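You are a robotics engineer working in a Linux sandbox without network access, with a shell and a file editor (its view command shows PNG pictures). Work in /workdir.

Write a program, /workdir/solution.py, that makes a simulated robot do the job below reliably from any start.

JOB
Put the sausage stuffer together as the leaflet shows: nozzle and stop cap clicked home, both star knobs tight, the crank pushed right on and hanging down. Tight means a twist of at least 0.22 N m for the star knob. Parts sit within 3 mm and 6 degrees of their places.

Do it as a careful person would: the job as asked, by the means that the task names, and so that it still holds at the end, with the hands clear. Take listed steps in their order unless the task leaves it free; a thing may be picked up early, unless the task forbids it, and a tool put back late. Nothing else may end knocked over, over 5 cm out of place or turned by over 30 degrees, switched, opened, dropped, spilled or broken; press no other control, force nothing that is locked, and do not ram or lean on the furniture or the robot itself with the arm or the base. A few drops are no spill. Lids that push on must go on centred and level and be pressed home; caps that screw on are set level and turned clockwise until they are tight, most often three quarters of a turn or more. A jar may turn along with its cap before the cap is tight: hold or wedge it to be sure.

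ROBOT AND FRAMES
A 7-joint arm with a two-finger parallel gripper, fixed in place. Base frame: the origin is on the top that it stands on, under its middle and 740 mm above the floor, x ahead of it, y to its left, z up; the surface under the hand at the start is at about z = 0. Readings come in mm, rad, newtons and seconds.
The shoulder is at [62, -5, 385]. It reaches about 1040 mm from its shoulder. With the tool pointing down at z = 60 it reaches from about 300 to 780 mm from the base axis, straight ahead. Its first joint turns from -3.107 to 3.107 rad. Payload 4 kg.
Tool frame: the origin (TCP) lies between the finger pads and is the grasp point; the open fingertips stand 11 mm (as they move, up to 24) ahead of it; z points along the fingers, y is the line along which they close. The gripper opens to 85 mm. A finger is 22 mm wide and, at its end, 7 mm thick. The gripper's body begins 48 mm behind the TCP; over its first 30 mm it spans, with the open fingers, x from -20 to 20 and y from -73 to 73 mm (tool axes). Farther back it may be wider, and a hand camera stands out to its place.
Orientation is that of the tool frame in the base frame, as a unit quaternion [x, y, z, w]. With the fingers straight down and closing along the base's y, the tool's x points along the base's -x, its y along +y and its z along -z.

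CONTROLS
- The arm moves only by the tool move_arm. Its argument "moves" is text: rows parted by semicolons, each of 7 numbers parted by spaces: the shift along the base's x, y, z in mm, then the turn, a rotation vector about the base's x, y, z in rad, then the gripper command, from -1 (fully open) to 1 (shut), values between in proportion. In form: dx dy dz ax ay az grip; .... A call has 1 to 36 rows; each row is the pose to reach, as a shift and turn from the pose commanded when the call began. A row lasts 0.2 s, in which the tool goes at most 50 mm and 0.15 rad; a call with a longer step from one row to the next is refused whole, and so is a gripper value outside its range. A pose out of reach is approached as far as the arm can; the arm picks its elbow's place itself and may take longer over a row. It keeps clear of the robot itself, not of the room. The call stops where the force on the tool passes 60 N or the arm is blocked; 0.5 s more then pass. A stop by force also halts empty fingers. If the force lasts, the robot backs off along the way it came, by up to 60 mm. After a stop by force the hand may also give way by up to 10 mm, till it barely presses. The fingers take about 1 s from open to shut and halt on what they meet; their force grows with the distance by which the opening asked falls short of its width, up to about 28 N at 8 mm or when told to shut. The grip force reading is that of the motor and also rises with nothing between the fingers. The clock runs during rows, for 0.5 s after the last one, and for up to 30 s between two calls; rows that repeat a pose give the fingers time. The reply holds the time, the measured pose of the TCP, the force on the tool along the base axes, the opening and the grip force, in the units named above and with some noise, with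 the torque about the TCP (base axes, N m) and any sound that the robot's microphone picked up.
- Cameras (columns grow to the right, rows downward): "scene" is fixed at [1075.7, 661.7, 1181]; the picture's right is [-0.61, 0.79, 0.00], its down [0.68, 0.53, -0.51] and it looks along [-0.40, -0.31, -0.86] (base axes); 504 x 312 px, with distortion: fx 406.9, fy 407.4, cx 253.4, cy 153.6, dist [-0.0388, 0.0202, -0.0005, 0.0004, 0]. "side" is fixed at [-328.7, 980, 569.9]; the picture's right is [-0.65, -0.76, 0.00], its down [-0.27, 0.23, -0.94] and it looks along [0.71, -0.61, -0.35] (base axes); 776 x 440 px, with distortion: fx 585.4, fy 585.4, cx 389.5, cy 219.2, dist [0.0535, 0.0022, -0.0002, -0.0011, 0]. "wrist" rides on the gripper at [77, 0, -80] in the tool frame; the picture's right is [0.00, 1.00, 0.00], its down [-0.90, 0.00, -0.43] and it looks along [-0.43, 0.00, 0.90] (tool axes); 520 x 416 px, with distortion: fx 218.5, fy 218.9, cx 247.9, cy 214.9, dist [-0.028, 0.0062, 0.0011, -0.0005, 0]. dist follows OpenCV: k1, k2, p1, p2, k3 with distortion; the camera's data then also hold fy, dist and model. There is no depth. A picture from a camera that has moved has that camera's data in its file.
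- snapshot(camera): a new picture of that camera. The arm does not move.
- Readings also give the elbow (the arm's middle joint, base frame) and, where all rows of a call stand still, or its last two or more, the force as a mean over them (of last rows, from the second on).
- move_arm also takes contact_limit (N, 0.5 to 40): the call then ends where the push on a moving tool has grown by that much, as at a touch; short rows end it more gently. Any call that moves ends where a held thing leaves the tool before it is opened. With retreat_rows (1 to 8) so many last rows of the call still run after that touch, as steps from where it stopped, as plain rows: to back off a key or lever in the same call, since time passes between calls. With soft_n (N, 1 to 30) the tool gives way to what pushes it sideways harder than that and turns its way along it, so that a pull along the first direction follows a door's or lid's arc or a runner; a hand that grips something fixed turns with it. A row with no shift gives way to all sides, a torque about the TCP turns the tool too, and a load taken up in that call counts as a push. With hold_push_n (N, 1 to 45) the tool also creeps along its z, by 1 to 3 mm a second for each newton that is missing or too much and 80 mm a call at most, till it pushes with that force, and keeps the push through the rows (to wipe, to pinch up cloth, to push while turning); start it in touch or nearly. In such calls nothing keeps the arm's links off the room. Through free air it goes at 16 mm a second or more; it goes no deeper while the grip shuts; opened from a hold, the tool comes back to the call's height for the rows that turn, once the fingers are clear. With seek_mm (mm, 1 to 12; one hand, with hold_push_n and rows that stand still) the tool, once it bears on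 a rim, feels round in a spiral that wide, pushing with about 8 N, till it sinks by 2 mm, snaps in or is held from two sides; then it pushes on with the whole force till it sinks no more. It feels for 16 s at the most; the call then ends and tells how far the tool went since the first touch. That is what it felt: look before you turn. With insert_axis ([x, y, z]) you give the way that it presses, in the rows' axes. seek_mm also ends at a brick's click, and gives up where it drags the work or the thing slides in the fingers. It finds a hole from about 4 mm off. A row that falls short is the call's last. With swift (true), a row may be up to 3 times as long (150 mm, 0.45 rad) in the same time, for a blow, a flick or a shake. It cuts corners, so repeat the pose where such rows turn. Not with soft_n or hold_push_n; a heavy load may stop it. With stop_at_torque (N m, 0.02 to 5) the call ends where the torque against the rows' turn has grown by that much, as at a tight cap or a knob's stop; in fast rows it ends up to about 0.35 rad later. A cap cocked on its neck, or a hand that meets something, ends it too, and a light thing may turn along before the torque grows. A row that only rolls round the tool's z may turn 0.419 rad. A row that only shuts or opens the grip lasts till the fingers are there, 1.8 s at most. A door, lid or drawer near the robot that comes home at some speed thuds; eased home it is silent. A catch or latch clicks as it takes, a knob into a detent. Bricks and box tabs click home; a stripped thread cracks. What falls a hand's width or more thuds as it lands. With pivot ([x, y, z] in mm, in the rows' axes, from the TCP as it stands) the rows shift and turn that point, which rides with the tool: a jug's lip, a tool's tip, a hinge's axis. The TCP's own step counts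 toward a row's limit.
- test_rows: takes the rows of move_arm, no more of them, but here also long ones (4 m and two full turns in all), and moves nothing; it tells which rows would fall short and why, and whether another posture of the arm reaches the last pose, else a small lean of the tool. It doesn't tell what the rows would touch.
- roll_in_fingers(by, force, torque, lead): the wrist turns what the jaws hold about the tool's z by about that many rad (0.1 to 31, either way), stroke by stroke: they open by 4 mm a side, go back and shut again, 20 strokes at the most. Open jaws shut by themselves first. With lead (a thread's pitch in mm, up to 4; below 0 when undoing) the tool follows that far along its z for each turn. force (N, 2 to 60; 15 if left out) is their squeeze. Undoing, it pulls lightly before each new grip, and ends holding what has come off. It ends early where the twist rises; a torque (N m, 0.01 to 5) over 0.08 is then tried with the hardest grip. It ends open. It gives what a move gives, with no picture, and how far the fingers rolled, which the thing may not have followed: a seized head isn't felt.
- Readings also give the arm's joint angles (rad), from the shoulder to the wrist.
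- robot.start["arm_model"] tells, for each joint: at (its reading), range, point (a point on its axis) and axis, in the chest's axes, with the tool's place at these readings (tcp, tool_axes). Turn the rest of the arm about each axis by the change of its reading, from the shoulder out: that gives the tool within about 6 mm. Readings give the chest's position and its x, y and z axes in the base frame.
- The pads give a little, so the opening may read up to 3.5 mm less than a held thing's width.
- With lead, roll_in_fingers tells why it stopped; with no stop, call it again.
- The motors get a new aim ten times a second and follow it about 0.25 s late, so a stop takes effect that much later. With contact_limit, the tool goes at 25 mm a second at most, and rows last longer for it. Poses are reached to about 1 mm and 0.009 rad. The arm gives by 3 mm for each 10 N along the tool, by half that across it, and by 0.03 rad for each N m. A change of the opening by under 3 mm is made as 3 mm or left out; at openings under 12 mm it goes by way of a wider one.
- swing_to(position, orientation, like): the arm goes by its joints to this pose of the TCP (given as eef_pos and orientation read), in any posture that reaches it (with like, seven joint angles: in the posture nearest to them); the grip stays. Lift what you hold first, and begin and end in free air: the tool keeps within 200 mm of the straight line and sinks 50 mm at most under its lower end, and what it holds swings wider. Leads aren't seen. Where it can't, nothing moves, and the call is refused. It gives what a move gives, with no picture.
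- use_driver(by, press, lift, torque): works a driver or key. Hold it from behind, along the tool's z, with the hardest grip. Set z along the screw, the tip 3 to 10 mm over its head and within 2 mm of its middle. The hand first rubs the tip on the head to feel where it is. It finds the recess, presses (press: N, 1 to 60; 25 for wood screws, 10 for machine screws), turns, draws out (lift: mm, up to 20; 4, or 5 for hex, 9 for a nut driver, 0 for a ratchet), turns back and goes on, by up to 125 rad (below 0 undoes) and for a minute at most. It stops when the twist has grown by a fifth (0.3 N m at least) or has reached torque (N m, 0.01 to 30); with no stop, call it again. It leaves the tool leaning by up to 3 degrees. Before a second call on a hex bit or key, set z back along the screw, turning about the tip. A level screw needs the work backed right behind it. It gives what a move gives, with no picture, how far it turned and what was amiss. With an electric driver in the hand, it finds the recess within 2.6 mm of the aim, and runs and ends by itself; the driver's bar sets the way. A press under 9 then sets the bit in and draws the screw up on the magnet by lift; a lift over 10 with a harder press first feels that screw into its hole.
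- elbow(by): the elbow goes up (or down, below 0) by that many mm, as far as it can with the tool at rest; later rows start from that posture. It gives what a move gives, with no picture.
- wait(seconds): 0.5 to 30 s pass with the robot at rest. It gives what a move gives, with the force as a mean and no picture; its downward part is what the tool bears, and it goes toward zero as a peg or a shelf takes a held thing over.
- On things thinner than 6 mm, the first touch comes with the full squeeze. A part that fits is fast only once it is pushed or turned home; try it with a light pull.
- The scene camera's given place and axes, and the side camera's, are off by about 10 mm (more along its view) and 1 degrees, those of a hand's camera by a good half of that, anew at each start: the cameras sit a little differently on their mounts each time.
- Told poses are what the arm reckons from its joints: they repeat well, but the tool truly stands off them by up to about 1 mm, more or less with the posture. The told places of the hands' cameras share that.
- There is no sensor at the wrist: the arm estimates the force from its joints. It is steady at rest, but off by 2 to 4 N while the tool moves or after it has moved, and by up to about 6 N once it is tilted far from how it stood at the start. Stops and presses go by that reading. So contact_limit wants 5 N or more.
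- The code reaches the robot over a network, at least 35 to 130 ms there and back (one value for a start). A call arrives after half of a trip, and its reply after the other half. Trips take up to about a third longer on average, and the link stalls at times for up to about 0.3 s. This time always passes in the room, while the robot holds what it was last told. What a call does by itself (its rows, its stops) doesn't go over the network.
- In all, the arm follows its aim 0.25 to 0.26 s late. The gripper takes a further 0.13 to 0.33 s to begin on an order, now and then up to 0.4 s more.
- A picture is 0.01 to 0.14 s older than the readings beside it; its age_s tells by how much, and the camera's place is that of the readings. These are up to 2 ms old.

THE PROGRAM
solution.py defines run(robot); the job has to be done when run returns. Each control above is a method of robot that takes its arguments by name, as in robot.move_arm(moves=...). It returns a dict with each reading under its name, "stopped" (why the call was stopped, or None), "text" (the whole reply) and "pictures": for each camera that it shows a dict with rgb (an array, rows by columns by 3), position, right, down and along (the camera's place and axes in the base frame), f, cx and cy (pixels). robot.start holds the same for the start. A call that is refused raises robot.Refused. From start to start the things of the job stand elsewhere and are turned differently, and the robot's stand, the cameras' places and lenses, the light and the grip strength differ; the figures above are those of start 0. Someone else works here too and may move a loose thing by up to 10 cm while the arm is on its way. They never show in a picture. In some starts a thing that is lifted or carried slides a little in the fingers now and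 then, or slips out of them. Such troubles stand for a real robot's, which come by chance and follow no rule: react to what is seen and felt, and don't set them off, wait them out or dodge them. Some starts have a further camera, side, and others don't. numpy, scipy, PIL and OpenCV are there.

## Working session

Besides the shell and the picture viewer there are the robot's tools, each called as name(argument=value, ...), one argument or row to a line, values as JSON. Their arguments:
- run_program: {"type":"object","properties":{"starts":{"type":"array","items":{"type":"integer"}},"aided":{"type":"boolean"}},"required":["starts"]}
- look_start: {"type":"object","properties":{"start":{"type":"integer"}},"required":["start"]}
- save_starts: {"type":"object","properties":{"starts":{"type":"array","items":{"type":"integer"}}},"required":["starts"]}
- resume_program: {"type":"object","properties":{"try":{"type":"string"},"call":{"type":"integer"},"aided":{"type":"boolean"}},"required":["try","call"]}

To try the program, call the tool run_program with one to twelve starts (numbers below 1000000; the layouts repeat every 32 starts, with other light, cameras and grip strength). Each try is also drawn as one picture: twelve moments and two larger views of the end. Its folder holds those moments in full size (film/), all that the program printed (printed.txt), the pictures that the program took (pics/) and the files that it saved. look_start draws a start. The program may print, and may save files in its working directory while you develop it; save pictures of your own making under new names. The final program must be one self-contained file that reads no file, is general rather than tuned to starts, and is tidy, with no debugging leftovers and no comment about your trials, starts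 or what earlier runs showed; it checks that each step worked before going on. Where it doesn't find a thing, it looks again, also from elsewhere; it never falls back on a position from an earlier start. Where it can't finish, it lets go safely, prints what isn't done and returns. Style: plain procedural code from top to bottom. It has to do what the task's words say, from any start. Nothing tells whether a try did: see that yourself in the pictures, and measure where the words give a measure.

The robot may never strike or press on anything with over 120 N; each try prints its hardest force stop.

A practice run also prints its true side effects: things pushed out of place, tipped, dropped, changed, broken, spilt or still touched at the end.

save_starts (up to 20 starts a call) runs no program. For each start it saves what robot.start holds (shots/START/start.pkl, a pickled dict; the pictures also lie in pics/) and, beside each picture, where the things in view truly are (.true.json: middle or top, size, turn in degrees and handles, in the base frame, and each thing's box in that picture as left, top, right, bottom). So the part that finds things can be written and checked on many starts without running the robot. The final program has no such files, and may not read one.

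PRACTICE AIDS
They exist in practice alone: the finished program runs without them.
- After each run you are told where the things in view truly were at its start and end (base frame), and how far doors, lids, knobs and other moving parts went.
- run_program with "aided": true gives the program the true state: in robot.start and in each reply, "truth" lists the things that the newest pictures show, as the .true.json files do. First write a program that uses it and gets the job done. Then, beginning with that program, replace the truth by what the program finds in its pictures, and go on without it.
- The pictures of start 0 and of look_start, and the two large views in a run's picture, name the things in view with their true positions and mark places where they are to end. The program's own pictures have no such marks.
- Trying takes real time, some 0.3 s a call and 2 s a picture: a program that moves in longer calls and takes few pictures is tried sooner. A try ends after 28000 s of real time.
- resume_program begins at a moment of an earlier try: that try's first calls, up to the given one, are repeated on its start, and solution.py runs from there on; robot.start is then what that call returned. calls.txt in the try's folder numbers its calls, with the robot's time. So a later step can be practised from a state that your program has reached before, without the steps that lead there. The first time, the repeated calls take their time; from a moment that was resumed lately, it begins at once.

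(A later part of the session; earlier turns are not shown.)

```bash
cd /workdir; cat src/c_*.py src/d_*.py
```

```text
# ---------------------------------------------------------------------------
# The arm. The dict "job" holds the robot and all that is known of the room.
# ---------------------------------------------------------------------------

DOWN = turn(np.pi * X)
CAMERA = shift(77, 0, -80) @ turn(-0.444 * Y) @ turn(np.pi / 2 * Z)     # in the tool's frame


class Trouble(Exception):
    """A step did not go as planned."""


def read(job, reply):
    job["reply"] = reply
    job["tool"] = pose(reply["eef_pos"], Rotation.from_quat(reply["orientation"]).as_matrix())
    job["opening"] = reply["gripper_width"]
    job["snapped"] |= "snap" in reply.get("text", "")
    return reply


def settle(job, seconds=0.5):
    return read(job, job["robot"].wait(seconds=seconds))


def rows_text(job, poses):
    rows, last = [], np.zeros(3)
    for T in poses:
        step = step_between(job["aim"], T)
        other = step[3:] - 2 * np.pi * unit(step[3:])
        last = min(step[3:], other, key=lambda v: norm(v - last))
        rows.append(" ".join("%.4f" % v for v in (*step[:3], *last, job["grip"])))
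    return "; ".join(rows)


def subdivide(poses, mm, rad):
    """The poses after the first one, with others between so that no step is longer than given."""
    fine = []
    for A, B in zip(poses, poses[1:]):
        step = step_between(A, B)
        n = int(np.ceil(max(norm(step[:3]) / mm, norm(step[3:]) / rad, 0.5)))
        for k in range(1, n + 1):
            fine.append(pose(A[:3, 3] + step[:3] * k / n, turn(step[3:] * k / n)[:3, :3] @ A[:3, :3]))
    return fine


def check_hold(job):
    if job["held"] and (job["opening"] < 3 or "left the tool" in job["reply"]["text"]):
        raise Trouble("the %s slipped" % job["held"])


def move(job, *poses, mm=40, rad=0.12, **options):
    """Go through the poses. Returns False if something stopped the arm on its way."""
    fine = subdivide([job["aim"], *poses], mm, rad)
    for i in range(0, len(fine), 24):
        reply = read(job, job["robot"].move_arm(moves=rows_text(job, fine[i:i + 24]), **options))
        check_hold(job)
        if reply["stopped"] or "out of reach" in reply["text"] or "leant on" in reply["text"]:
            job["aim"] = job["tool"]
            return False
        job["aim"] = fine[i:i + 24][-1]
    return True


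def set_opening(job, width):
    job["grip"] = float(np.clip(1 - width / 42.5, -1, 1))
    move(job, job["aim"])
    settle(job)


def lean_of(T):
    return angle_between(T[:3, 2], -Z)


def polar(job, T):
    """A tool pose as the wrist's bearing and radius, the TCP's height, the tool's lean (2) and its roll."""
    x, y, _ = T[:3, 3] - job["hand length"] * T[:3, 2] - job["shoulder"]
    bearing = np.arctan2(y, x)
    local = turn(-bearing * Z) @ T
    lean = unit(np.cross(-Z, local[:3, 2])) * angle_between(-Z, local[:3, 2])
    side = (turn(-lean) @ local)[:3, 0]
    return np.array([bearing, np.hypot(x, y), T[2, 3], lean[0], lean[1], np.arctan2(side[1], side[0])])


def from_polar(job, bearing, radius, height, lean_x, lean_y, roll):
    R = (turn(bearing * Z) @ turn([lean_x, lean_y, 0]) @ turn(roll * Z) @ DOWN)[:3, :3]
    x, y, _ = job["shoulder"] + radius * np.array([np.cos(bearing), np.sin(bearing), 0]) + job["hand length"] * R[:, 2]
    return pose([x, y, height], R)


def posture(job, T):
    """Joint angles for a tool pose with the elbow up, and how far (rad) they stay from limits and straight joints."""
    upper, fore = job["upper arm"], job["forearm"]
    wrist = T[:3, 3] - job["hand length"] * T[:3, 2] - job["shoulder"]
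    bend = (wrist @ wrist - upper ** 2 - fore ** 2) / (2 * upper * fore)
    q4 = np.arccos(np.clip(bend, -1, 1))
    q1 = np.arctan2(wrist[1], wrist[0])
    q2 = angle_between(Z, wrist) - np.arctan2(fore * np.sin(q4), upper + fore * np.cos(q4))
    M = turn(-(q2 + q4) * Y) @ turn(-q1 * Z) @ T @ turn(np.pi * Z)
    q5, q6, q7 = -np.arctan2(M[1, 2], M[0, 2]), angle_between(Z, M[:3, 2]), -np.arctan2(M[2, 1], -M[2, 0])
    joints = np.array([q1, q2, 0, q4, q5, q6, q7])
    return joints, min(*(joints - job["limits"][:, 0]), *(job["limits"][:, 1] - joints), q4 - 0.25, 2.4 - abs(q5), q6 - 0.18)


def elbow_at(job, T):
    q = posture(job, T)[0]
    return job["shoulder"] + job["upper arm"] * (turn(q[0] * Z) @ turn(q[1] * Y))[:3, 2]


def swing(job, joints):
    """Keep the tool's pose and take the posture nearest to these joint angles. False if the arm meets something."""
    orientation = Rotation.from_matrix(job["aim"][:3, :3]).as_quat()
    reply = job["robot"].swing_to(position=job["aim"][:3, 3].tolist(), orientation=orientation.tolist(), like=joints.tolist())
    return not read(job, reply)["stopped"] and "leant on" not in reply["text"]


def raise_elbow(job):
    """The elbow drifts sideways as the arm moves: bring it back, in small swings unless the hand is high up."""
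    T = job["aim"]
    for most in (0.4, 0.4, 0.4, 0.4, 4 if T[2, 3] > 280 else 0.4):
        joints = np.array(job["reply"]["joint angles"])
        change = posture(job, T)[0] - joints
        if norm(job["reply"]["elbow"] - elbow_at(job, T)) < 20:
            return
        with suppress(job["robot"].Refused):
            if not swing(job, joints + change * min(1, most / np.abs(change).max())):
                swing(job, joints)
                return


def fingertip(opening):
    """How far the fingertips stand ahead of the TCP."""
    return 11 + 57.15 * (np.sqrt(1 - ((opening - 10) / 114.3) ** 2) - 0.755)


def hand_boxes(opening):
    """The hand as boxes (low corner, high corner) in the tool's frame: the fingers first."""
    h, tip = opening / 2, fingertip(opening)
    finger = [[(-11, h, tip - 38), (11, h + 7, tip)],
              [(-11, h, tip - 42), (11, h + 13, tip - 7)],
              [(-14, h, tip - 58), (14, h + 31, tip - 40)],
              [(-20, h / 2, tip - 75), (20, min(h + 46, 73), tip - 54)],
              [(-20, h / 4, -95), (20, 62 + h / 4, tip - 70)]]
    mirrored = np.sort(np.array(finger) * [1, -1, 1], 1)
    body = [[(-20, -42, -100), (20, 42, -48)], [(-37, -37, -310), (37, 37, -98)],
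            [(-55, -18, -121), (-30, 18, -80)], [(36, -22, -127), (97, 22, -76)],
            [(30, -47, -165), (78, 47, -137)], [(-50, -50, -360), (50, 50, -255)]]
    return np.concatenate([finger, mirrored, body])


def start_job(robot):
    model, chest = robot.start["arm_model"], np.array(robot.start["chest position"], float)
    joint = np.array(model["point"])
    job = {"robot": robot, "limits": np.array(model["range"]),
           "shoulder": chest + [joint[0, 0], joint[0, 1], joint[1, 2]],
           "upper arm": norm(joint[3] - joint[1]), "forearm": norm(joint[5] - joint[3]),
           "hand length": norm(model["tcp"] - joint[5]),
           "mount": SAME, "bench": 0.0, "things": {}, "held": None, "done": [], "snapped": False,
           "barred": []}
    read(job, robot.start)
    job["aim"], job["grip"] = job["tool"], -1.0
    return job


# ---------------------------------------------------------------------------
# Pictures, and fitting a shape's outline to the edges in them
# ---------------------------------------------------------------------------

def make_view(picture, tool=None, opening=0):
    axes = Rotation.from_matrix(np.column_stack([picture["right"], picture["down"], picture["along"]])).as_matrix()
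    view = {"image": picture["rgb"].astype(np.float32), "told": pose(picture["position"], axes), "tool": tool,
            "lens": [picture["f"], picture.get("fy", picture["f"]), picture["cx"], picture["cy"],
                     *picture.get("dist", [0] * 5)], "opening": opening}
    return view


def place_camera(job, view):
    """Give a view its calibrated camera pose and the mask of what the hand hides."""
    hand = np.zeros(view["image"].shape[:2], np.uint8)
    view["camera"] = view["told"]
    if view["tool"] is not None:
        view["camera"] = view["told"] @ job["mount"]
        lattice = np.stack(np.meshgrid(*[np.linspace(0, 1, 5)] * 3), -1).reshape(-1, 3)
        for low, high in hand_boxes(view["opening"])[:11]:
            P = apply(inv(view["camera"]) @ view["tool"], low + lattice * (high - low))
            cv2.fillConvexPoly(hand, cv2.convexHull(project(view, P[P[:, 2] > 10]).round().astype(np.int32)), 1)
        hand = cv2.dilate(hand, np.ones((5, 5), np.uint8))
    view["hand"] = hand > 0
    return view


def take_picture(job):
    settle(job)
    picture = job["robot"].snapshot(camera="wrist")["pictures"]["wrist"]
    return place_camera(job, make_view(picture, job["tool"], job["opening"]))


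def project(view, P):
    """Pixels of points given in the camera's frame."""
    fx, fy, cx, cy, k1, k2, p1, p2, k3 = view["lens"]
    depth = np.maximum(P[..., 2], 1)
    x, y = np.clip(P[..., 0] / depth, -2.5, 2.5), np.clip(P[..., 1] / depth, -2.5, 2.5)
    r2 = x * x + y * y
    k = 1 + r2 * (k1 + r2 * (k2 + r2 * k3))
    return np.stack([cx + fx * (x * k + 2 * p1 * x * y + p2 * (r2 + 2 * x * x)),
                     cy + fy * (y * k + 2 * p2 * x * y + p1 * (r2 + 2 * y * y))], -1)


def hidden(P, triangles):
    """Which points lie behind any of the triangles (all in the camera's frame)."""
    a, b, c = triangles.transpose(1, 0, 2)
    normal = np.cross(b - a, c - a)
    front = np.sum(normal * a, 1) < 0
    a, b, c, normal = a[front], b[front], c[front], normal[front]
    near = P - 1.5 * unit(P)
    inside = near @ normal.T < np.sum(normal * a, 1)
    for u, v in ((a, b), (b, c), (c, a)):
        inside &= P @ np.cross(u, v).T <= 0
    return inside.any(1)


def in_sight(view, P):
    """Which points (in the camera's frame) are in the picture and not behind the hand."""
    uv = project(view, P)
    seen = (P[:, 2] > 20) & (uv.min(1) > 4) & (uv < np.array(view["image"].shape[1::-1]) - 5).all(1)
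    if view["tool"] is not None:
        T = inv(view["tool"]) @ view["camera"]
        boxes = hand_boxes(view["opening"])[:11] + [[-1.5], [1.5]]
        cuts = (boxes - T[:3, 3]) / (P @ T[:3, :3].T + 1e-9)[:, None, None]
        enter, leave = cuts.min(2).max(2), cuts.max(2).min(2)
        seen &= ~((enter < leave) & (enter < 1) & (leave > 0)).any(1)
    return seen


def outline_points(shape, T, view, cover):
    """Indices of the shape's edge points that show in a view; T is its pose in the camera's frame."""
    sight = unit(inv(T)[:3, 3] - shape["points"])
    facing = np.einsum("nki,ni->nk", shape["sides"], sight)
    low, high = facing.min(1), facing.max(1)
    index = np.flatnonzero((low <= 0) & (high > 0) | shape["sharp"] & (low > 0.12))
    P = apply(T, shape["points"][index])
    keep = in_sight(view, P)
    index, P = index[keep], P[keep]
    return index[~hidden(P, np.concatenate([apply(T, shape["triangles"]), cover]))]


def find_edges(shape, T, view, index, reach):
    """For each outline point: its normal in the picture, and the strongest edges across it."""
    P = apply(T, shape["points"][index])
    uv = project(view, P)
    along = project(view, P + shape["spans"][index] @ T[:3, :3].T) - uv
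    length, along = norm(along, axis=1), unit(along)
    across = along[:, ::-1] * [1, -1]
    offsets = np.arange(-reach - 1.5, reach + 1.6, 0.5)
    grid = uv[:, None] + offsets[:, None] * across[:, None]
    profile = sum(cv2.remap(view["image"], (grid + k * along[:, None]).astype(np.float32), None,
                            cv2.INTER_CUBIC, borderMode=cv2.BORDER_REPLICATE) for k in (-1, 0, 1)) / 3
    slope = norm(profile[:, 3:] - profile[:, :-3], axis=2) / 1.5
    left, mid, right = slope[:, :-2], slope[:, 1:-1], slope[:, 2:]
    strength = np.where((mid > left) & (mid >= right) & (mid > np.maximum(5, 0.15 * slope.max(1, keepdims=True))), mid, 0)
    where = offsets[1:-4] + 0.75 + 0.25 * (left - right) / np.minimum(left - 2 * mid + right, -1e-6)
    best = np.argsort(-strength, 1)[:, :4]
    return {"across": across, "length": np.minimum(length, 3),
            "at": np.take_along_axis(where, best, 1) + np.sum(uv * across, 1)[:, None],
            "strength": np.take_along_axis(strength, best, 1)}


def weigh(found, position, spread):
    """Distance of each outline point from the edge that suits it best, and the weight that it gets."""
    gap = position[..., None] - found["at"]
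    weight = found["strength"] / (found["strength"] + 20) / (1 + (gap / spread) ** 2) ** 2
    return np.take_along_axis(gap, weight.argmax(-1)[..., None], -1)[..., 0], weight.max(-1) * found["length"]


def best_step(found, x, leeway, reach, tries):
    """The change of x that lays the outline on the edges, sought from several first guesses, and its support."""
    J = found["slope"]
    steps = np.random.default_rng(0).normal(size=(tries, len(x))) * leeway * (np.arange(tries) > 0)[:, None]
    steps *= np.minimum(1, 0.6 * reach / (np.std(steps @ J.T, axis=1, keepdims=True) + 1e-9))
    for spread in np.geomspace(reach / 2, 0.8, 7):
        gap, weight = weigh(found, found["position"] + steps @ J.T, spread)
        steps -= np.linalg.solve((J.T * weight[:, None]) @ J + np.diag(leeway ** -2),
                                 ((weight * gap) @ J + (x + steps) / leeway ** 2)[..., None])[..., 0]
    support = weigh(found, found["position"] + steps @ J.T, 1.2)[1].sum(1)
    best = np.argmax(support - np.sum(((x + steps) / leeway) ** 2, 1))
    return steps[best], support[best] / found["length"].sum()


def covering(view, others):
    """Triangles, in the camera's frame, of the (shape, pose) pairs that may hide something."""
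    return np.concatenate([np.zeros((0, 3, 3))] + [apply(inv(view["camera"]) @ T, shape["triangles"])
                                                   for shape, T in others])


def fit_outline(shape, views, seen_as, leeway, reaches=(5, 3, 2), others=(), start=None):
    """Adjust the numbers x until the shape, at pose seen_as(x, view) before each camera, lies on the edges.

    leeway is how far each number is expected to stray from zero. Returns x and the share of the outline
    that is borne out by edges."""
    leeway = np.array(leeway, float)
    x = np.zeros(len(leeway)) if start is None else np.array(start, float)
    covers = [covering(view, others) for view in views]
    support = 0
    for reach in reaches:
        terms = []
        for view, cover in zip(views, covers):
            T = seen_as(x, view)
            index = outline_points(shape, T, view, cover)
            if len(index) < 8:
                continue
            found = find_edges(shape, T, view, index, reach)
            at = np.array([np.sum(project(view, apply(seen_as(y, view), shape["points"][index])) * found["across"], 1)
                           for y in (x, *(x + 1e-4 * np.eye(len(x))))])
            terms.append({**found, "position": at[0], "slope": (at[1:] - at[0]).T / 1e-4})
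        if not terms:
            return x, 0
        found = {key: np.concatenate([term[key] for term in terms]) for key in terms[0]}
        step, support = best_step(found, x, leeway, reach, 30 if reach > 3 else 1)
        x = x + step
    return x, support


def fit_pose(shape, T, views, leeway, frame=None, **options):
    """Refine a thing's pose. leeway: expected errors along and about the axes of frame (default: upright at T)."""
    frame = shift(*T[:3, 3]) if frame is None else frame
    local = inv(frame) @ T
    x, support = fit_outline(shape, views, lambda x, view: inv(view["camera"]) @ frame @ twist(x) @ local,
                             leeway, **options)
    return frame @ twist(x) @ local, support
```

```bash
cd /workdir; cat src/e_*.py src/g_*.py
```

```text
# ---------------------------------------------------------------------------
# Finding things: colours at a few telling points first, then the outline
# ---------------------------------------------------------------------------

# Mean and spread of log(red / green), log(blue / green) and log(brightness), each less that of the bench.
COLOURS = {"bench": [(0, 0.01, -0.1), (0.06, 0.05, 0.3)], "pale": [(0.18, -0.15, 0.2), (0.08, 0.08, 0.32)],
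           "dark": [(0.16, -0.11, -0.95), (0.13, 0.1, 0.3)], "red": [(1.1, -0.18, 0), (0.3, 0.15, 0.45)],
           "wood": [(0.33, -0.48, 0.3), (0.12, 0.14, 0.25)], "brown": [(0.55, -0.46, -0.4), (0.16, 0.16, 0.33)]}


def colour_maps(view):
    """For each colour, how likely each pixel is to have it."""
    if "colours" not in view:
        logs = np.log(cv2.GaussianBlur(view["image"], (0, 0), 0.6) + 6)
        hue = np.stack([logs[..., 0] - logs[..., 1], logs[..., 2] - logs[..., 1], logs.max(2)], -1)
        blue = (hue[..., 1] - hue[..., 0] > 0.14) & (hue[..., 2] > 4) & ~view["hand"]
        hue -= np.median(hue[blue], 0) if blue.sum() > 500 else [-0.19, 0.12, 5]
        odds = np.array([(1 + np.sum(((hue - mean) / spread) ** 2, 2) / 8) ** -5.5 / np.prod(spread) ** 0.5
                         for mean, spread in COLOURS.values()], np.float32)
        view["colours"] = dict(zip(COLOURS, odds / odds.sum(0)))
    return view["colours"]


def colour_at(views, colours, points):
    """How likely points in the room have one of the colours: a mean over the views that show them."""
    total, count = np.full(points.shape[:-1], 0.03), np.full(points.shape[:-1], 0.1)
    for view in views:
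        P = apply(inv(view["camera"]), points)
        uv = project(view, P).astype(np.float32)
        shown = cv2.remap((~view["hand"]).astype(np.float32), uv, None, cv2.INTER_NEAREST) * (P[..., 2] > 20)
        total += shown * cv2.remap(sum(colour_maps(view)[c] for c in colours.split()), uv, None, cv2.INTER_LINEAR)
        count += shown
    return total / count


def colour_match(shape, T, views, others=()):
    """How well a shape's colours suit the pictures at pose T, and the share of it that they can show."""
    shares, facing = [], 0
    for view in views:
        C = inv(view["camera"]) @ T
        index = np.flatnonzero((np.sum(unit(inv(C)[:3, 3] - shape["skin"]) * shape["normals"], 1) > 0.35)
                               & (shape["colours"] != "any"))
        index = index[::1 + len(index) // 200]
        facing += len(index)
        P = apply(C, shape["skin"][index])
        seen = in_sight(view, P) & ~hidden(P, np.concatenate([apply(C, shape["triangles"]), covering(view, others)]))
        pixels = project(view, P[seen]).round().astype(int)
        shares += [colour_maps(view)[colour][v, u] for colour, (u, v) in zip(shape["colours"][index[seen]], pixels)]
    return np.sum(shares) / (len(shares) + 1), len(shares) / (facing + 1)


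def search(pattern, views, middle, reach, height):
    """Poses within reach of the middle at which the colours suit a pattern of probes, with scores, the best first."""
    step, turns, probes = pattern
    span = int(max(norm(points, axis=1).max() for _, _, points in probes) / step) + 2
    ticks = np.arange(-span - reach // step, span + reach // step + 1) * step
    x, y = np.meshgrid(middle[0] + ticks, middle[1] + ticks, indexing="ij")
    layers = [colour_at(views, colours, np.stack([x, y, 0 * x + z + height], -1)).ravel() for colours, z, _ in probes]
    cells = np.flatnonzero((np.hypot(x - middle[0], y - middle[1]).ravel() <= reach) & (layers[0] > 0.15))
    best, best_yaw = np.zeros(x.size), np.zeros(x.size)
    for yaw in np.arange(turns) * 2 * np.pi / turns:
        left, score = cells, np.ones(len(cells))
        for layer, (_, _, points) in zip(layers, probes):
            offsets = (points @ turn(yaw * Z)[:2, :2].T / step).round().astype(int) @ [len(ticks), 1]
            share = layer[left[:, None] + offsets].mean(1)
            left, score = left[share > 0.12], (score * share)[share > 0.12]
        best_yaw[left[score > best[left]]] = yaw
        best[left] = np.maximum(best[left], score)
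    found, x, y = [], x.ravel(), y.ravel()
    while len(found) < 4 and best.max() > 0:
        k = best.argmax()
        found.append((best[k] ** (1 / len(probes)), shift(0, 0, height) @ standing(x[k], y[k], best_yaw[k])))
        best[np.hypot(x - x[k], y - y[k]) < 25] = 0
    return found


def spots(*places):
    return np.array(places, float)


def along(corners):
    """Points along a closed outline."""
    return np.concatenate([corners + (np.roll(corners, -1, 0) - corners) * t for t in np.arange(6) / 6])


# Grid step, number of turns to try, and groups of (colours, height, points). The first group holds the origin.
PROBES = {
    "base": (4, 60, [("dark", 52, circle(4, n=6)), ("pale", 52, circle(26, n=12)),
                     ("pale", 5, along(rectangle(-86, 86, -81, 51))), ("bench", 0, along(rectangle(-105, 105, -100, 70))),
                     ("pale", 5, spots((-80, -75), (80, -75), (-60, -75), (60, -75))),
                     ("bench", 0, spots((-80, 72), (80, 72), (-60, 72), (60, 72)))]),
    "barrel": (2, 1, [("bench dark", 99, circle(30, n=12)), ("pale", 99, circle(43.5)), ("bench dark", 99, circle(37)),
                      ("bench", 99, circle(51))]),
    "piston": (3, 1, [("pale dark", 22, circle(5, n=6)), ("pale", 20, circle(22)), ("pale", 20, circle(34)),
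                      ("bench", 8, circle(50))]),
    "bridge": (3, 60, [("red dark", 44, circle(3, n=6)), ("red", 44, circle(12, 2, n=8)),
                       ("red", 7, along(rectangle(-72, -40, -9, 9))), ("red", 7, along(rectangle(40, 72, -9, 9))),
                       ("pale", 32, spots(*[(12, -y) for y in range(22, 66, 4)])),
                       ("bench", 4, along(rectangle(-88, 88, -24, 24)))]),
    "knob": (2, 1, [("dark", 27, circle(6, n=6)), ("dark", 27, circle(14)), ("bench", 20, circle(25))]),
    "cap": (2, 1, [("dark", 20, circle(3, n=6)), ("dark", 18, circle(9)), ("bench", 16, circle(17))]),
    "crank": (2, 72, [("pale dark bench", 18, spots((0, 0))), ("pale", 18, along(rectangle(-8, 8, -8, 8))),
                      ("pale", 6, along(rectangle(-4, 4, -50, -18))), ("brown", 45, circle(5, 0, -65, 6)),
                      ("bench", 6, along(rectangle(-17, 17, -82, 18)))]),
    "nozzle": (3, 72, [("pale", 32, circle(4, n=6)), ("pale", 32, spots(*[(0, -y) for y in range(8, 92, 6)])),
                       ("pale", 32, spots((0, 4), (0, 21))), ("wood", 10, along(rectangle(-18, 18, -80, 10))),
                       ("bench", 26, spots((-8, -102), (0, -102), (8, -102), (-8, 33), (0, 33), (8, 33)))]),
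    "pin": (2, 48, [("red", 8, spots((0, -4), (0, -9), (0, -14), (3, -9), (-3, -9))),
                    ("pale dark", 7, spots(*[(0, y) for y in range(5, 32, 3)])), ("bench", 6, circle(17, 0, -9))]),
    "block": (3, 24, [("wood brown dark", 40, spots((0, 0))), ("wood", 40, along(rectangle(-19, 19, -19, 19))),
                      ("wood", 40, circle(10, n=8)), ("bench", 30, along(rectangle(-34, 34, -34, 34)))]),
    "rest": (3, 60, [("wood pale", 5, spots((0, 0))), ("wood brown", 5, spots(*[(x, y) for x in (-19, 19) for y in (-20, 0, 20)])),
                     ("wood", 26, rectangle(-19, 19, -37, 37)), ("bench", 5, along(rectangle(-33, 33, -58, 58)))]),
    "leaflet": (6, 120, [("pale", 12, spots((0, 5))), ("bench", 0, np.c_[-200:201:40, [-9] * 11]),
                         ("pale", 14, np.c_[-200:201:40, [6] * 11]), ("pale wood", 90, spots((-200, 49), (200, 49))),
                         ("bench", 40, spots((-222, 20), (222, 20)))]),
}
ON_BENCH, ROUGHLY = [4, 4, 0.5, 0.003, 0.003, 0.1], [8, 8, 8, 0.02, 0.02, 0.08]
ANYHOW = [4, 4, 2, 0.08, 0.08, 0.1]


def make_probes(shape, T):
    """A pattern of probes for a shape that lies at pose T, and the shape's pose in that pattern."""
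    points = apply(T, shape["skin"])
    tree = cKDTree(points[:, :2])
    top = np.array([points[near, 2].max() for near in tree.query_ball_point(points[:, :2], 2)])
    shown = (points[:, 2] > top - 3) & (shape["normals"] @ T[2, :3] > 0.7)
    kinds = [(colour.replace("any", "pale dark"), round(z / 12)) for colour, z in zip(shape["colours"], points[:, 2])]
    groups = [(kind[0], points[shown & [other == kind for other in kinds]]) for kind in sorted(set(kinds))]
    groups = sorted((group for group in groups if len(group[1]) > 0.08 * shown.sum()), key=lambda group: -len(group[1]))
    grid = np.mgrid[-200:200:2, -200:200:2].reshape(2, -1).T
    gap, nearest = tree.query(grid)
    groups.append(("bench wood", np.c_[grid, top[nearest]][np.abs(gap - 7) < 1]))
    first = groups[0][1]
    origin = first[norm(first - first.mean(0), axis=1).argmin()] * [1, 1, 0]
    probes = [(colours, P[:, 2].mean(), (P - origin)[::1 + len(P) // 24, :2]) for colours, P in groups]
    return (2, 60, probes), shift(*-origin) @ T


def locate(job, name, views, middle, reach, leeway):
    """The poses near the middle at which a thing may lie on the bench, with their merits, the best first.

    With the leeway ANYHOW the thing may have fallen, and the outline counts for more than the colours."""
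    shape, patterns, fitted = SHAPES[name], [(PROBES[name], LYING.get(name, SAME))], []
    power, reaches, turns = 2, (6, 4, 3, 2), 4 if name == "knob" else 1
    if leeway is ANYHOW:
        power, reaches, turns = 0.5, (10, 6, 4, 3, 2), {"pin": 16, "knob": 8, "cap": 8, "barrel": 2}.get(name, 1)
        patterns += [make_probes(shape, T) for T in TIPPED.get(name, [])]
    for pattern, lies in patterns:
        found = search(pattern, views, middle, reach, job["bench"])
        for score, place in [option for option in found if option[0] > 0.8 * found[0][0]]:
            guesses = [place @ turn(2 * np.pi * k / turns * Z) @ lies for k in range(turns)]
            T, support = max((fit_pose(shape, T, views, leeway, shift(*apply(T, shape["skin"]).mean(0)), reaches=reaches)
                              for T in guesses), key=lambda option: option[1])
            fitted.append((score ** power * support, T))
    return sorted(fitted, key=lambda pair: -pair[0])


def calibrate(job, views):
    """From views all round the base: where the camera truly sits on the hand, and where the base stands."""
    base = job["things"]["base"]
    found = [(view, locate(job, "base", [view], base[:2, 3], 70, ROUGHLY)) for view in views]
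    seen = [(view, inv(view["camera"]) @ poses[0][1]) for view, poses in found if poses and poses[0][0] > 0.15]
    if len(seen) < 3:
        raise Trouble("the base shows in too few pictures")
    base = standing(*base[:2, 3], heading(seen[0][0]["camera"] @ seen[0][1]))
    corners = np.c_[rectangle(-90, 90, -90, 60), np.zeros(4)]

    def misfit(x):
        gaps = [apply(view["told"] @ twist(x[:6]) @ T, corners) - apply(base @ twist(x[6:]), corners) for view, T in seen]
        return np.r_[np.ravel(gaps), x / [10, 10, 10, 0.02, 0.02, 0.02, 50, 50, 1, 0.002, 0.002, 0.2]]

    x = least_squares(misfit, np.zeros(12), loss="soft_l1", x_scale=np.tile([1, 1, 1, 0.003, 0.003, 0.003], 2)).x
    x, support = fit_outline(SHAPES["base"], views,
                             lambda x, view: inv(view["told"] @ twist(x[:6])) @ base @ twist(x[6:]),
                             [10, 10, 10, 0.02, 0.02, 0.02, 50, 50, 0.3, 1e-4, 1e-4, 0.2], (4, 3, 2, 2), start=x)
    job["mount"], job["things"]["base"] = twist(x[:6]), base @ twist(x[6:])
    job["bench"] = job["things"]["base"][2, 3]
    for view in views:
        place_camera(job, view)
    return support


# ---------------------------------------------------------------------------
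# Getting about and looking
# ---------------------------------------------------------------------------

def arrive(job, T):
    """Make up for what the arm sags or was put off its aim by."""
    for _ in range(2):
        if distance(job["tool"], T, 80) > 1.5:
            job["aim"] = job["tool"]
            move(job, T, mm=10, rad=0.04)


def travel(job, T):
    up, across, down = route(job, T)
    room, pace = obstacles(job, job["held"]), 22 if job["held"] else 40
    for leg in (up, *[across[i:i + 4] for i in range(0, len(across), 4)], down):
        way = [job["aim"], *leg]
        if not np.allclose(way, way[0], atol=1e-4) and not move(job, *leg, mm=22 if leg is down else pace):
            passed = np.argmin([distance(place, job["tool"], 200) for place in way])
            move(job, *way[max(passed - 1, 0)::-1], mm=22)
            job["barred"].append(T)
            raise Trouble("the arm did not get through")
        if slack(job, room, job["aim"], job["opening"], carried_points(job)) > 15:
            raise_elbow(job)
    arrive(job, T)


def viewpoint(job, target, far, lean, roll):
    """The tool's pose for a picture of the target."""
    bearing = np.arctan2(*(target - job["shoulder"])[1::-1])
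    R = (turn(bearing * Z) @ turn([*lean, 0]) @ turn(roll * Z) @ DOWN)[:3, :3]
    return pose(target - R @ (far * CAMERA[:3, :3] @ unit(np.array([0, -0.15, 1])) + CAMERA[:3, 3]), R)


def look_at(job, target, far, lean=(0, 0), roll=0, name=None):
    """Take a picture of the target (on the named thing), with the tool leaning and rolled as given if there is room."""
    room, screens, options = obstacles(job, job["held"]), obstacles(job, job["held"], name)["tree"], []
    for aside, ahead, more_roll, farther in product((0, -0.3, 0.3, -0.6, 0.6), (0, -0.2, 0.2, -0.4, 0.4, -0.6, -0.8),
                                                    (0, -0.8, 0.8, -1.6, 1.6, -2.4, 2.4), (0, 90, 180)):
        T = viewpoint(job, target, far + farther, np.add(lean, (aside, ahead)), roll + more_roll)
        sight = target + unit((T @ CAMERA)[:3, 3] - target) * np.arange(40, far, 15)[:, None]
        screened = name and screens.query(sight, distance_upper_bound=20)[0].min() < 20
        options.append((1.5 * aside ** 2 + ahead ** 2 + 0.1 * more_roll ** 2 + farther / 200 + bool(screened), T))
    for _, T in sorted(options, key=lambda option: option[0]):
        if posture(job, T)[1] > 0.25 and slack(job, room, T, job["opening"]) > 20 and not barred(job, T):
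            travel(job, T)
            return take_picture(job)
    raise Trouble("no place to look from")


def on_base(job, x, y, z=0):
    return apply(job["things"]["base"], np.array([x, y, z], float))


def points_of(job, name):
    return apply(job["things"][name], shape_of(name)["skin"])


def middle_of(job, name):
    points = points_of(job, name)
    return (points.min(0) + points.max(0)) / 2


def loose_parts(job):
    return [name for name in STEPS if name in job["things"] and name not in job["done"] and name != job["held"]]


def find_base(job):
    """Roughly place the base from the first pictures, or else from more that are taken on the spot."""
    views = [place_camera(job, make_view(picture)) for picture in job["robot"].start["pictures"].values()]
    way = np.sign(job["reply"]["joint angles"][6])
    for _ in range(3):
        found = [option for view in views for option in locate(job, "base", [view], (400, 0), 700, ROUGHLY)]
        merit, T = max(found, key=lambda option: option[0], default=(0, None))
        if merit > 0.15:
            return standing(*T[:2, 3], heading(T))
        move(job, job["aim"] @ turn(1.7 * way * Z))
        views = [take_picture(job)]
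    raise Trouble("the stuffer's base is not to be seen")


def sightings(job, name, views, middle, reach, leeway):
    """Poses within reach of the middle, on the bench and where nothing else stands, at which the pictures show a thing."""
    taken, found = obstacles(job, name, "rest")["tree"], []
    for merit, T in locate(job, name.split()[0], views, middle[:2], reach, leeway):
        points = apply(T, shape_of(name)["skin"])
        x, y, _ = apply(inv(job["things"]["base"]), points.mean(0))
        if abs(x) < 620 and -250 < y < 400 and np.mean(taken.query(points)[0] < 4) < 0.3:
            found.append((merit, T, points.mean(0)))
    return found


def survey(job):
    """Find the base, calibrate the hand's camera on it, and find everything else."""
    base = find_base(job)
    job["things"] = {"base": base, "stand": SAME, "leaflet": base @ shift(0, 170, 0), "unseen": base}
    views = [look_at(job, on_base(job, 0, -30), 480)]
    for lean, roll in (((0, -0.4), -2.5), ((0.35, 0), -1.4), ((0, 0.15), 0), ((-0.35, 0), 1.4), ((0, -0.1), 2.5)):
        views.append(look_at(job, on_base(job, 0, -15, 60), 360, lean, roll))
    views += [look_at(job, on_base(job, x, -60), 450) for x in (-300, 300)]
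    calibrate(job, views)
    job["survey"] = views
    del job["things"]["unseen"]
    for name in ["leaflet", "block", "rest", *STEPS]:
        middle, reach = (on_base(job, 0, 210), 200) if name == "leaflet" else (on_base(job, 0, 0), 560)
        found = sightings(job, name, views, middle, reach, ON_BENCH)
        if found and found[0][0] > (0.14 if name in STEPS else 0.1):
            job["things"][name] = found[0][1]
    for name in STEPS:
        if name not in job["things"]:
            with suppress(Trouble):
                look_for(job, name)


def views_round(job, place, far, lean, name=None):
    return [look_at(job, place, far, (side * lean, 0), -side, name) for side in (1, 0, -1)]


def look_closely(job, name, T, middle):
    """Enter a thing's pose if pictures from nearby bear out that it lies about at pose T, whichever way up."""
    job["things"][name] = T
    size = norm(points_of(job, name) - middle, axis=1).max()
    views = views_round(job, middle, 190 + size, 0.55, name)
    found = sightings(job, name, views, middle, int(15 + size), ANYHOW)
    del job["things"][name]
    if found and found[0][0] > 0.32:
        job["things"][name] = found[0][1]
    return name in job["things"]


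def look_for(job, name):
    """Find a thing anew: first round where it was last, then all over the bench."""
    places, tried = [on_base(job, x, -30) for x in (0, -330, 330)], []
    if name in job["things"]:
        places.insert(0, middle_of(job, name) * [1, 1, 0])
        del job["things"][name]
    for place in places:
        for merit, T, middle in sightings(job, name, views_round(job, place, 400, 0.3), place, 320, ANYHOW)[:3]:
            if merit > 0.26 and all(norm(middle - other) > 30 for other in tried):
                if look_closely(job, name, T, middle):
                    return
                tried.append(middle)
    raise Trouble("the %s is not to be seen" % name)


def in_front(job, name):
    """The things that may hide the named one."""
    return [(shape_of(other), T) for other, T in job["things"].items()
            if other not in (name, "stand") and norm((T - job["things"][name])[:2, 3]) < 300]


def refine(job, name, view, T, leeway, reaches, frame=None):
    """A thing's pose near T as a picture shows it, or None if edges and colours do not bear it out."""
    others = in_front(job, name)
    T, support = fit_pose(shape_of(name), T, [view], leeway, frame, reaches=reaches, others=others)
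    match = 0.6 if name == "barrel" else colour_match(shape_of(name), T, [view], others)[0]
    return T if match > 0.35 and support + 0.2 * match > 0.41 else None


def look_over(job, name):
    """Check from above that a part, and whatever else shows, still lies where it did."""
    if name not in job["things"]:
        look_for(job, name)
    view = look_at(job, middle_of(job, name), 340, name=name)
    for other in [other for other in ("block", "rest") if other in job["things"]] + loose_parts(job):
        T = job["things"][other]
        shown = colour_match(shape_of(other), T, [view], in_front(job, other))[1]
        if shown > 0.7 and norm((T - view["camera"])[:3, 3]) < 550 and refine(job, other, view, T, ON_BENCH, (5, 3)) is None:
            look_for(job, other)


def look_in_hand(job, view):
    """Find how the held part sits in the fingers, if the picture shows that."""
    name, frame = job["held"], view["tool"] @ shift(0, 0, 12)
    job["things"][name] = view["tool"] @ job["in hand"]
    leeway = np.array([2, 2, 2, 0.05, 0.05, 0.03] if name == "barrel" else [2, 0.4, 1, 0.02, 0.05, 0.02])
    for factor, reaches in ((1, (12, 8, 5, 3)), (3, (24, 16, 8, 5, 3))):
        T = refine(job, name, view, job["things"][name], factor * leeway, reaches, frame)
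        if T is not None:
            job["in hand"], job["things"][name] = inv(view["tool"]) @ T, T
            return


def stuffer_offset(job, view, name):
    """How far the stuffer seems to stand off its known pose, as the hand's camera sees it from here."""
    base = job["things"]["base"]
    built = joined([(shape_of(other), inv(base) @ job["things"][other]) for other in ["base", *job["done"]] if other != name])
    T, support = fit_pose(built, base, [view], [0.3, 0.3, 0.1, 1e-4, 1e-4, 2e-4], reaches=(4, 3),
                          others=[(shape_of(name), job["things"][name])])
    return T @ inv(base) if support > 0.3 else SAME


def look_at_seat(job, name):
    """See how far a part that was put on the stuffer is short of its place; if in doubt, from more sides."""
    gap, spin = None, 0.3 if "knob" in name else 0.01
    for roll in (None, -1, 1, 2, -2):
        view = take_picture(job) if roll is None else look_at(job, middle_of(job, name), 260, (-0.4 * np.sign(roll), 0), roll)
        offset = stuffer_offset(job, view, name)
        T = offset @ job["things"][name]
        T = refine(job, name, view, T, [0.7, 0.7, 5, 0.01, 0.01, spin], (9, 6, 3), T)
        if T is not None:
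            gap = (inv(offset @ home_of(job, name)) @ T)[2, 3]
            job["things"][name] = backed(inv(offset) @ T, gap if gap < 2 else 0)
            if gap < 2 or roll in (1, 2, -2):
                return gap
    if gap is None:
        look_for(job, name)
        raise Trouble("the %s has not stayed on the stuffer" % name)
    return gap
```

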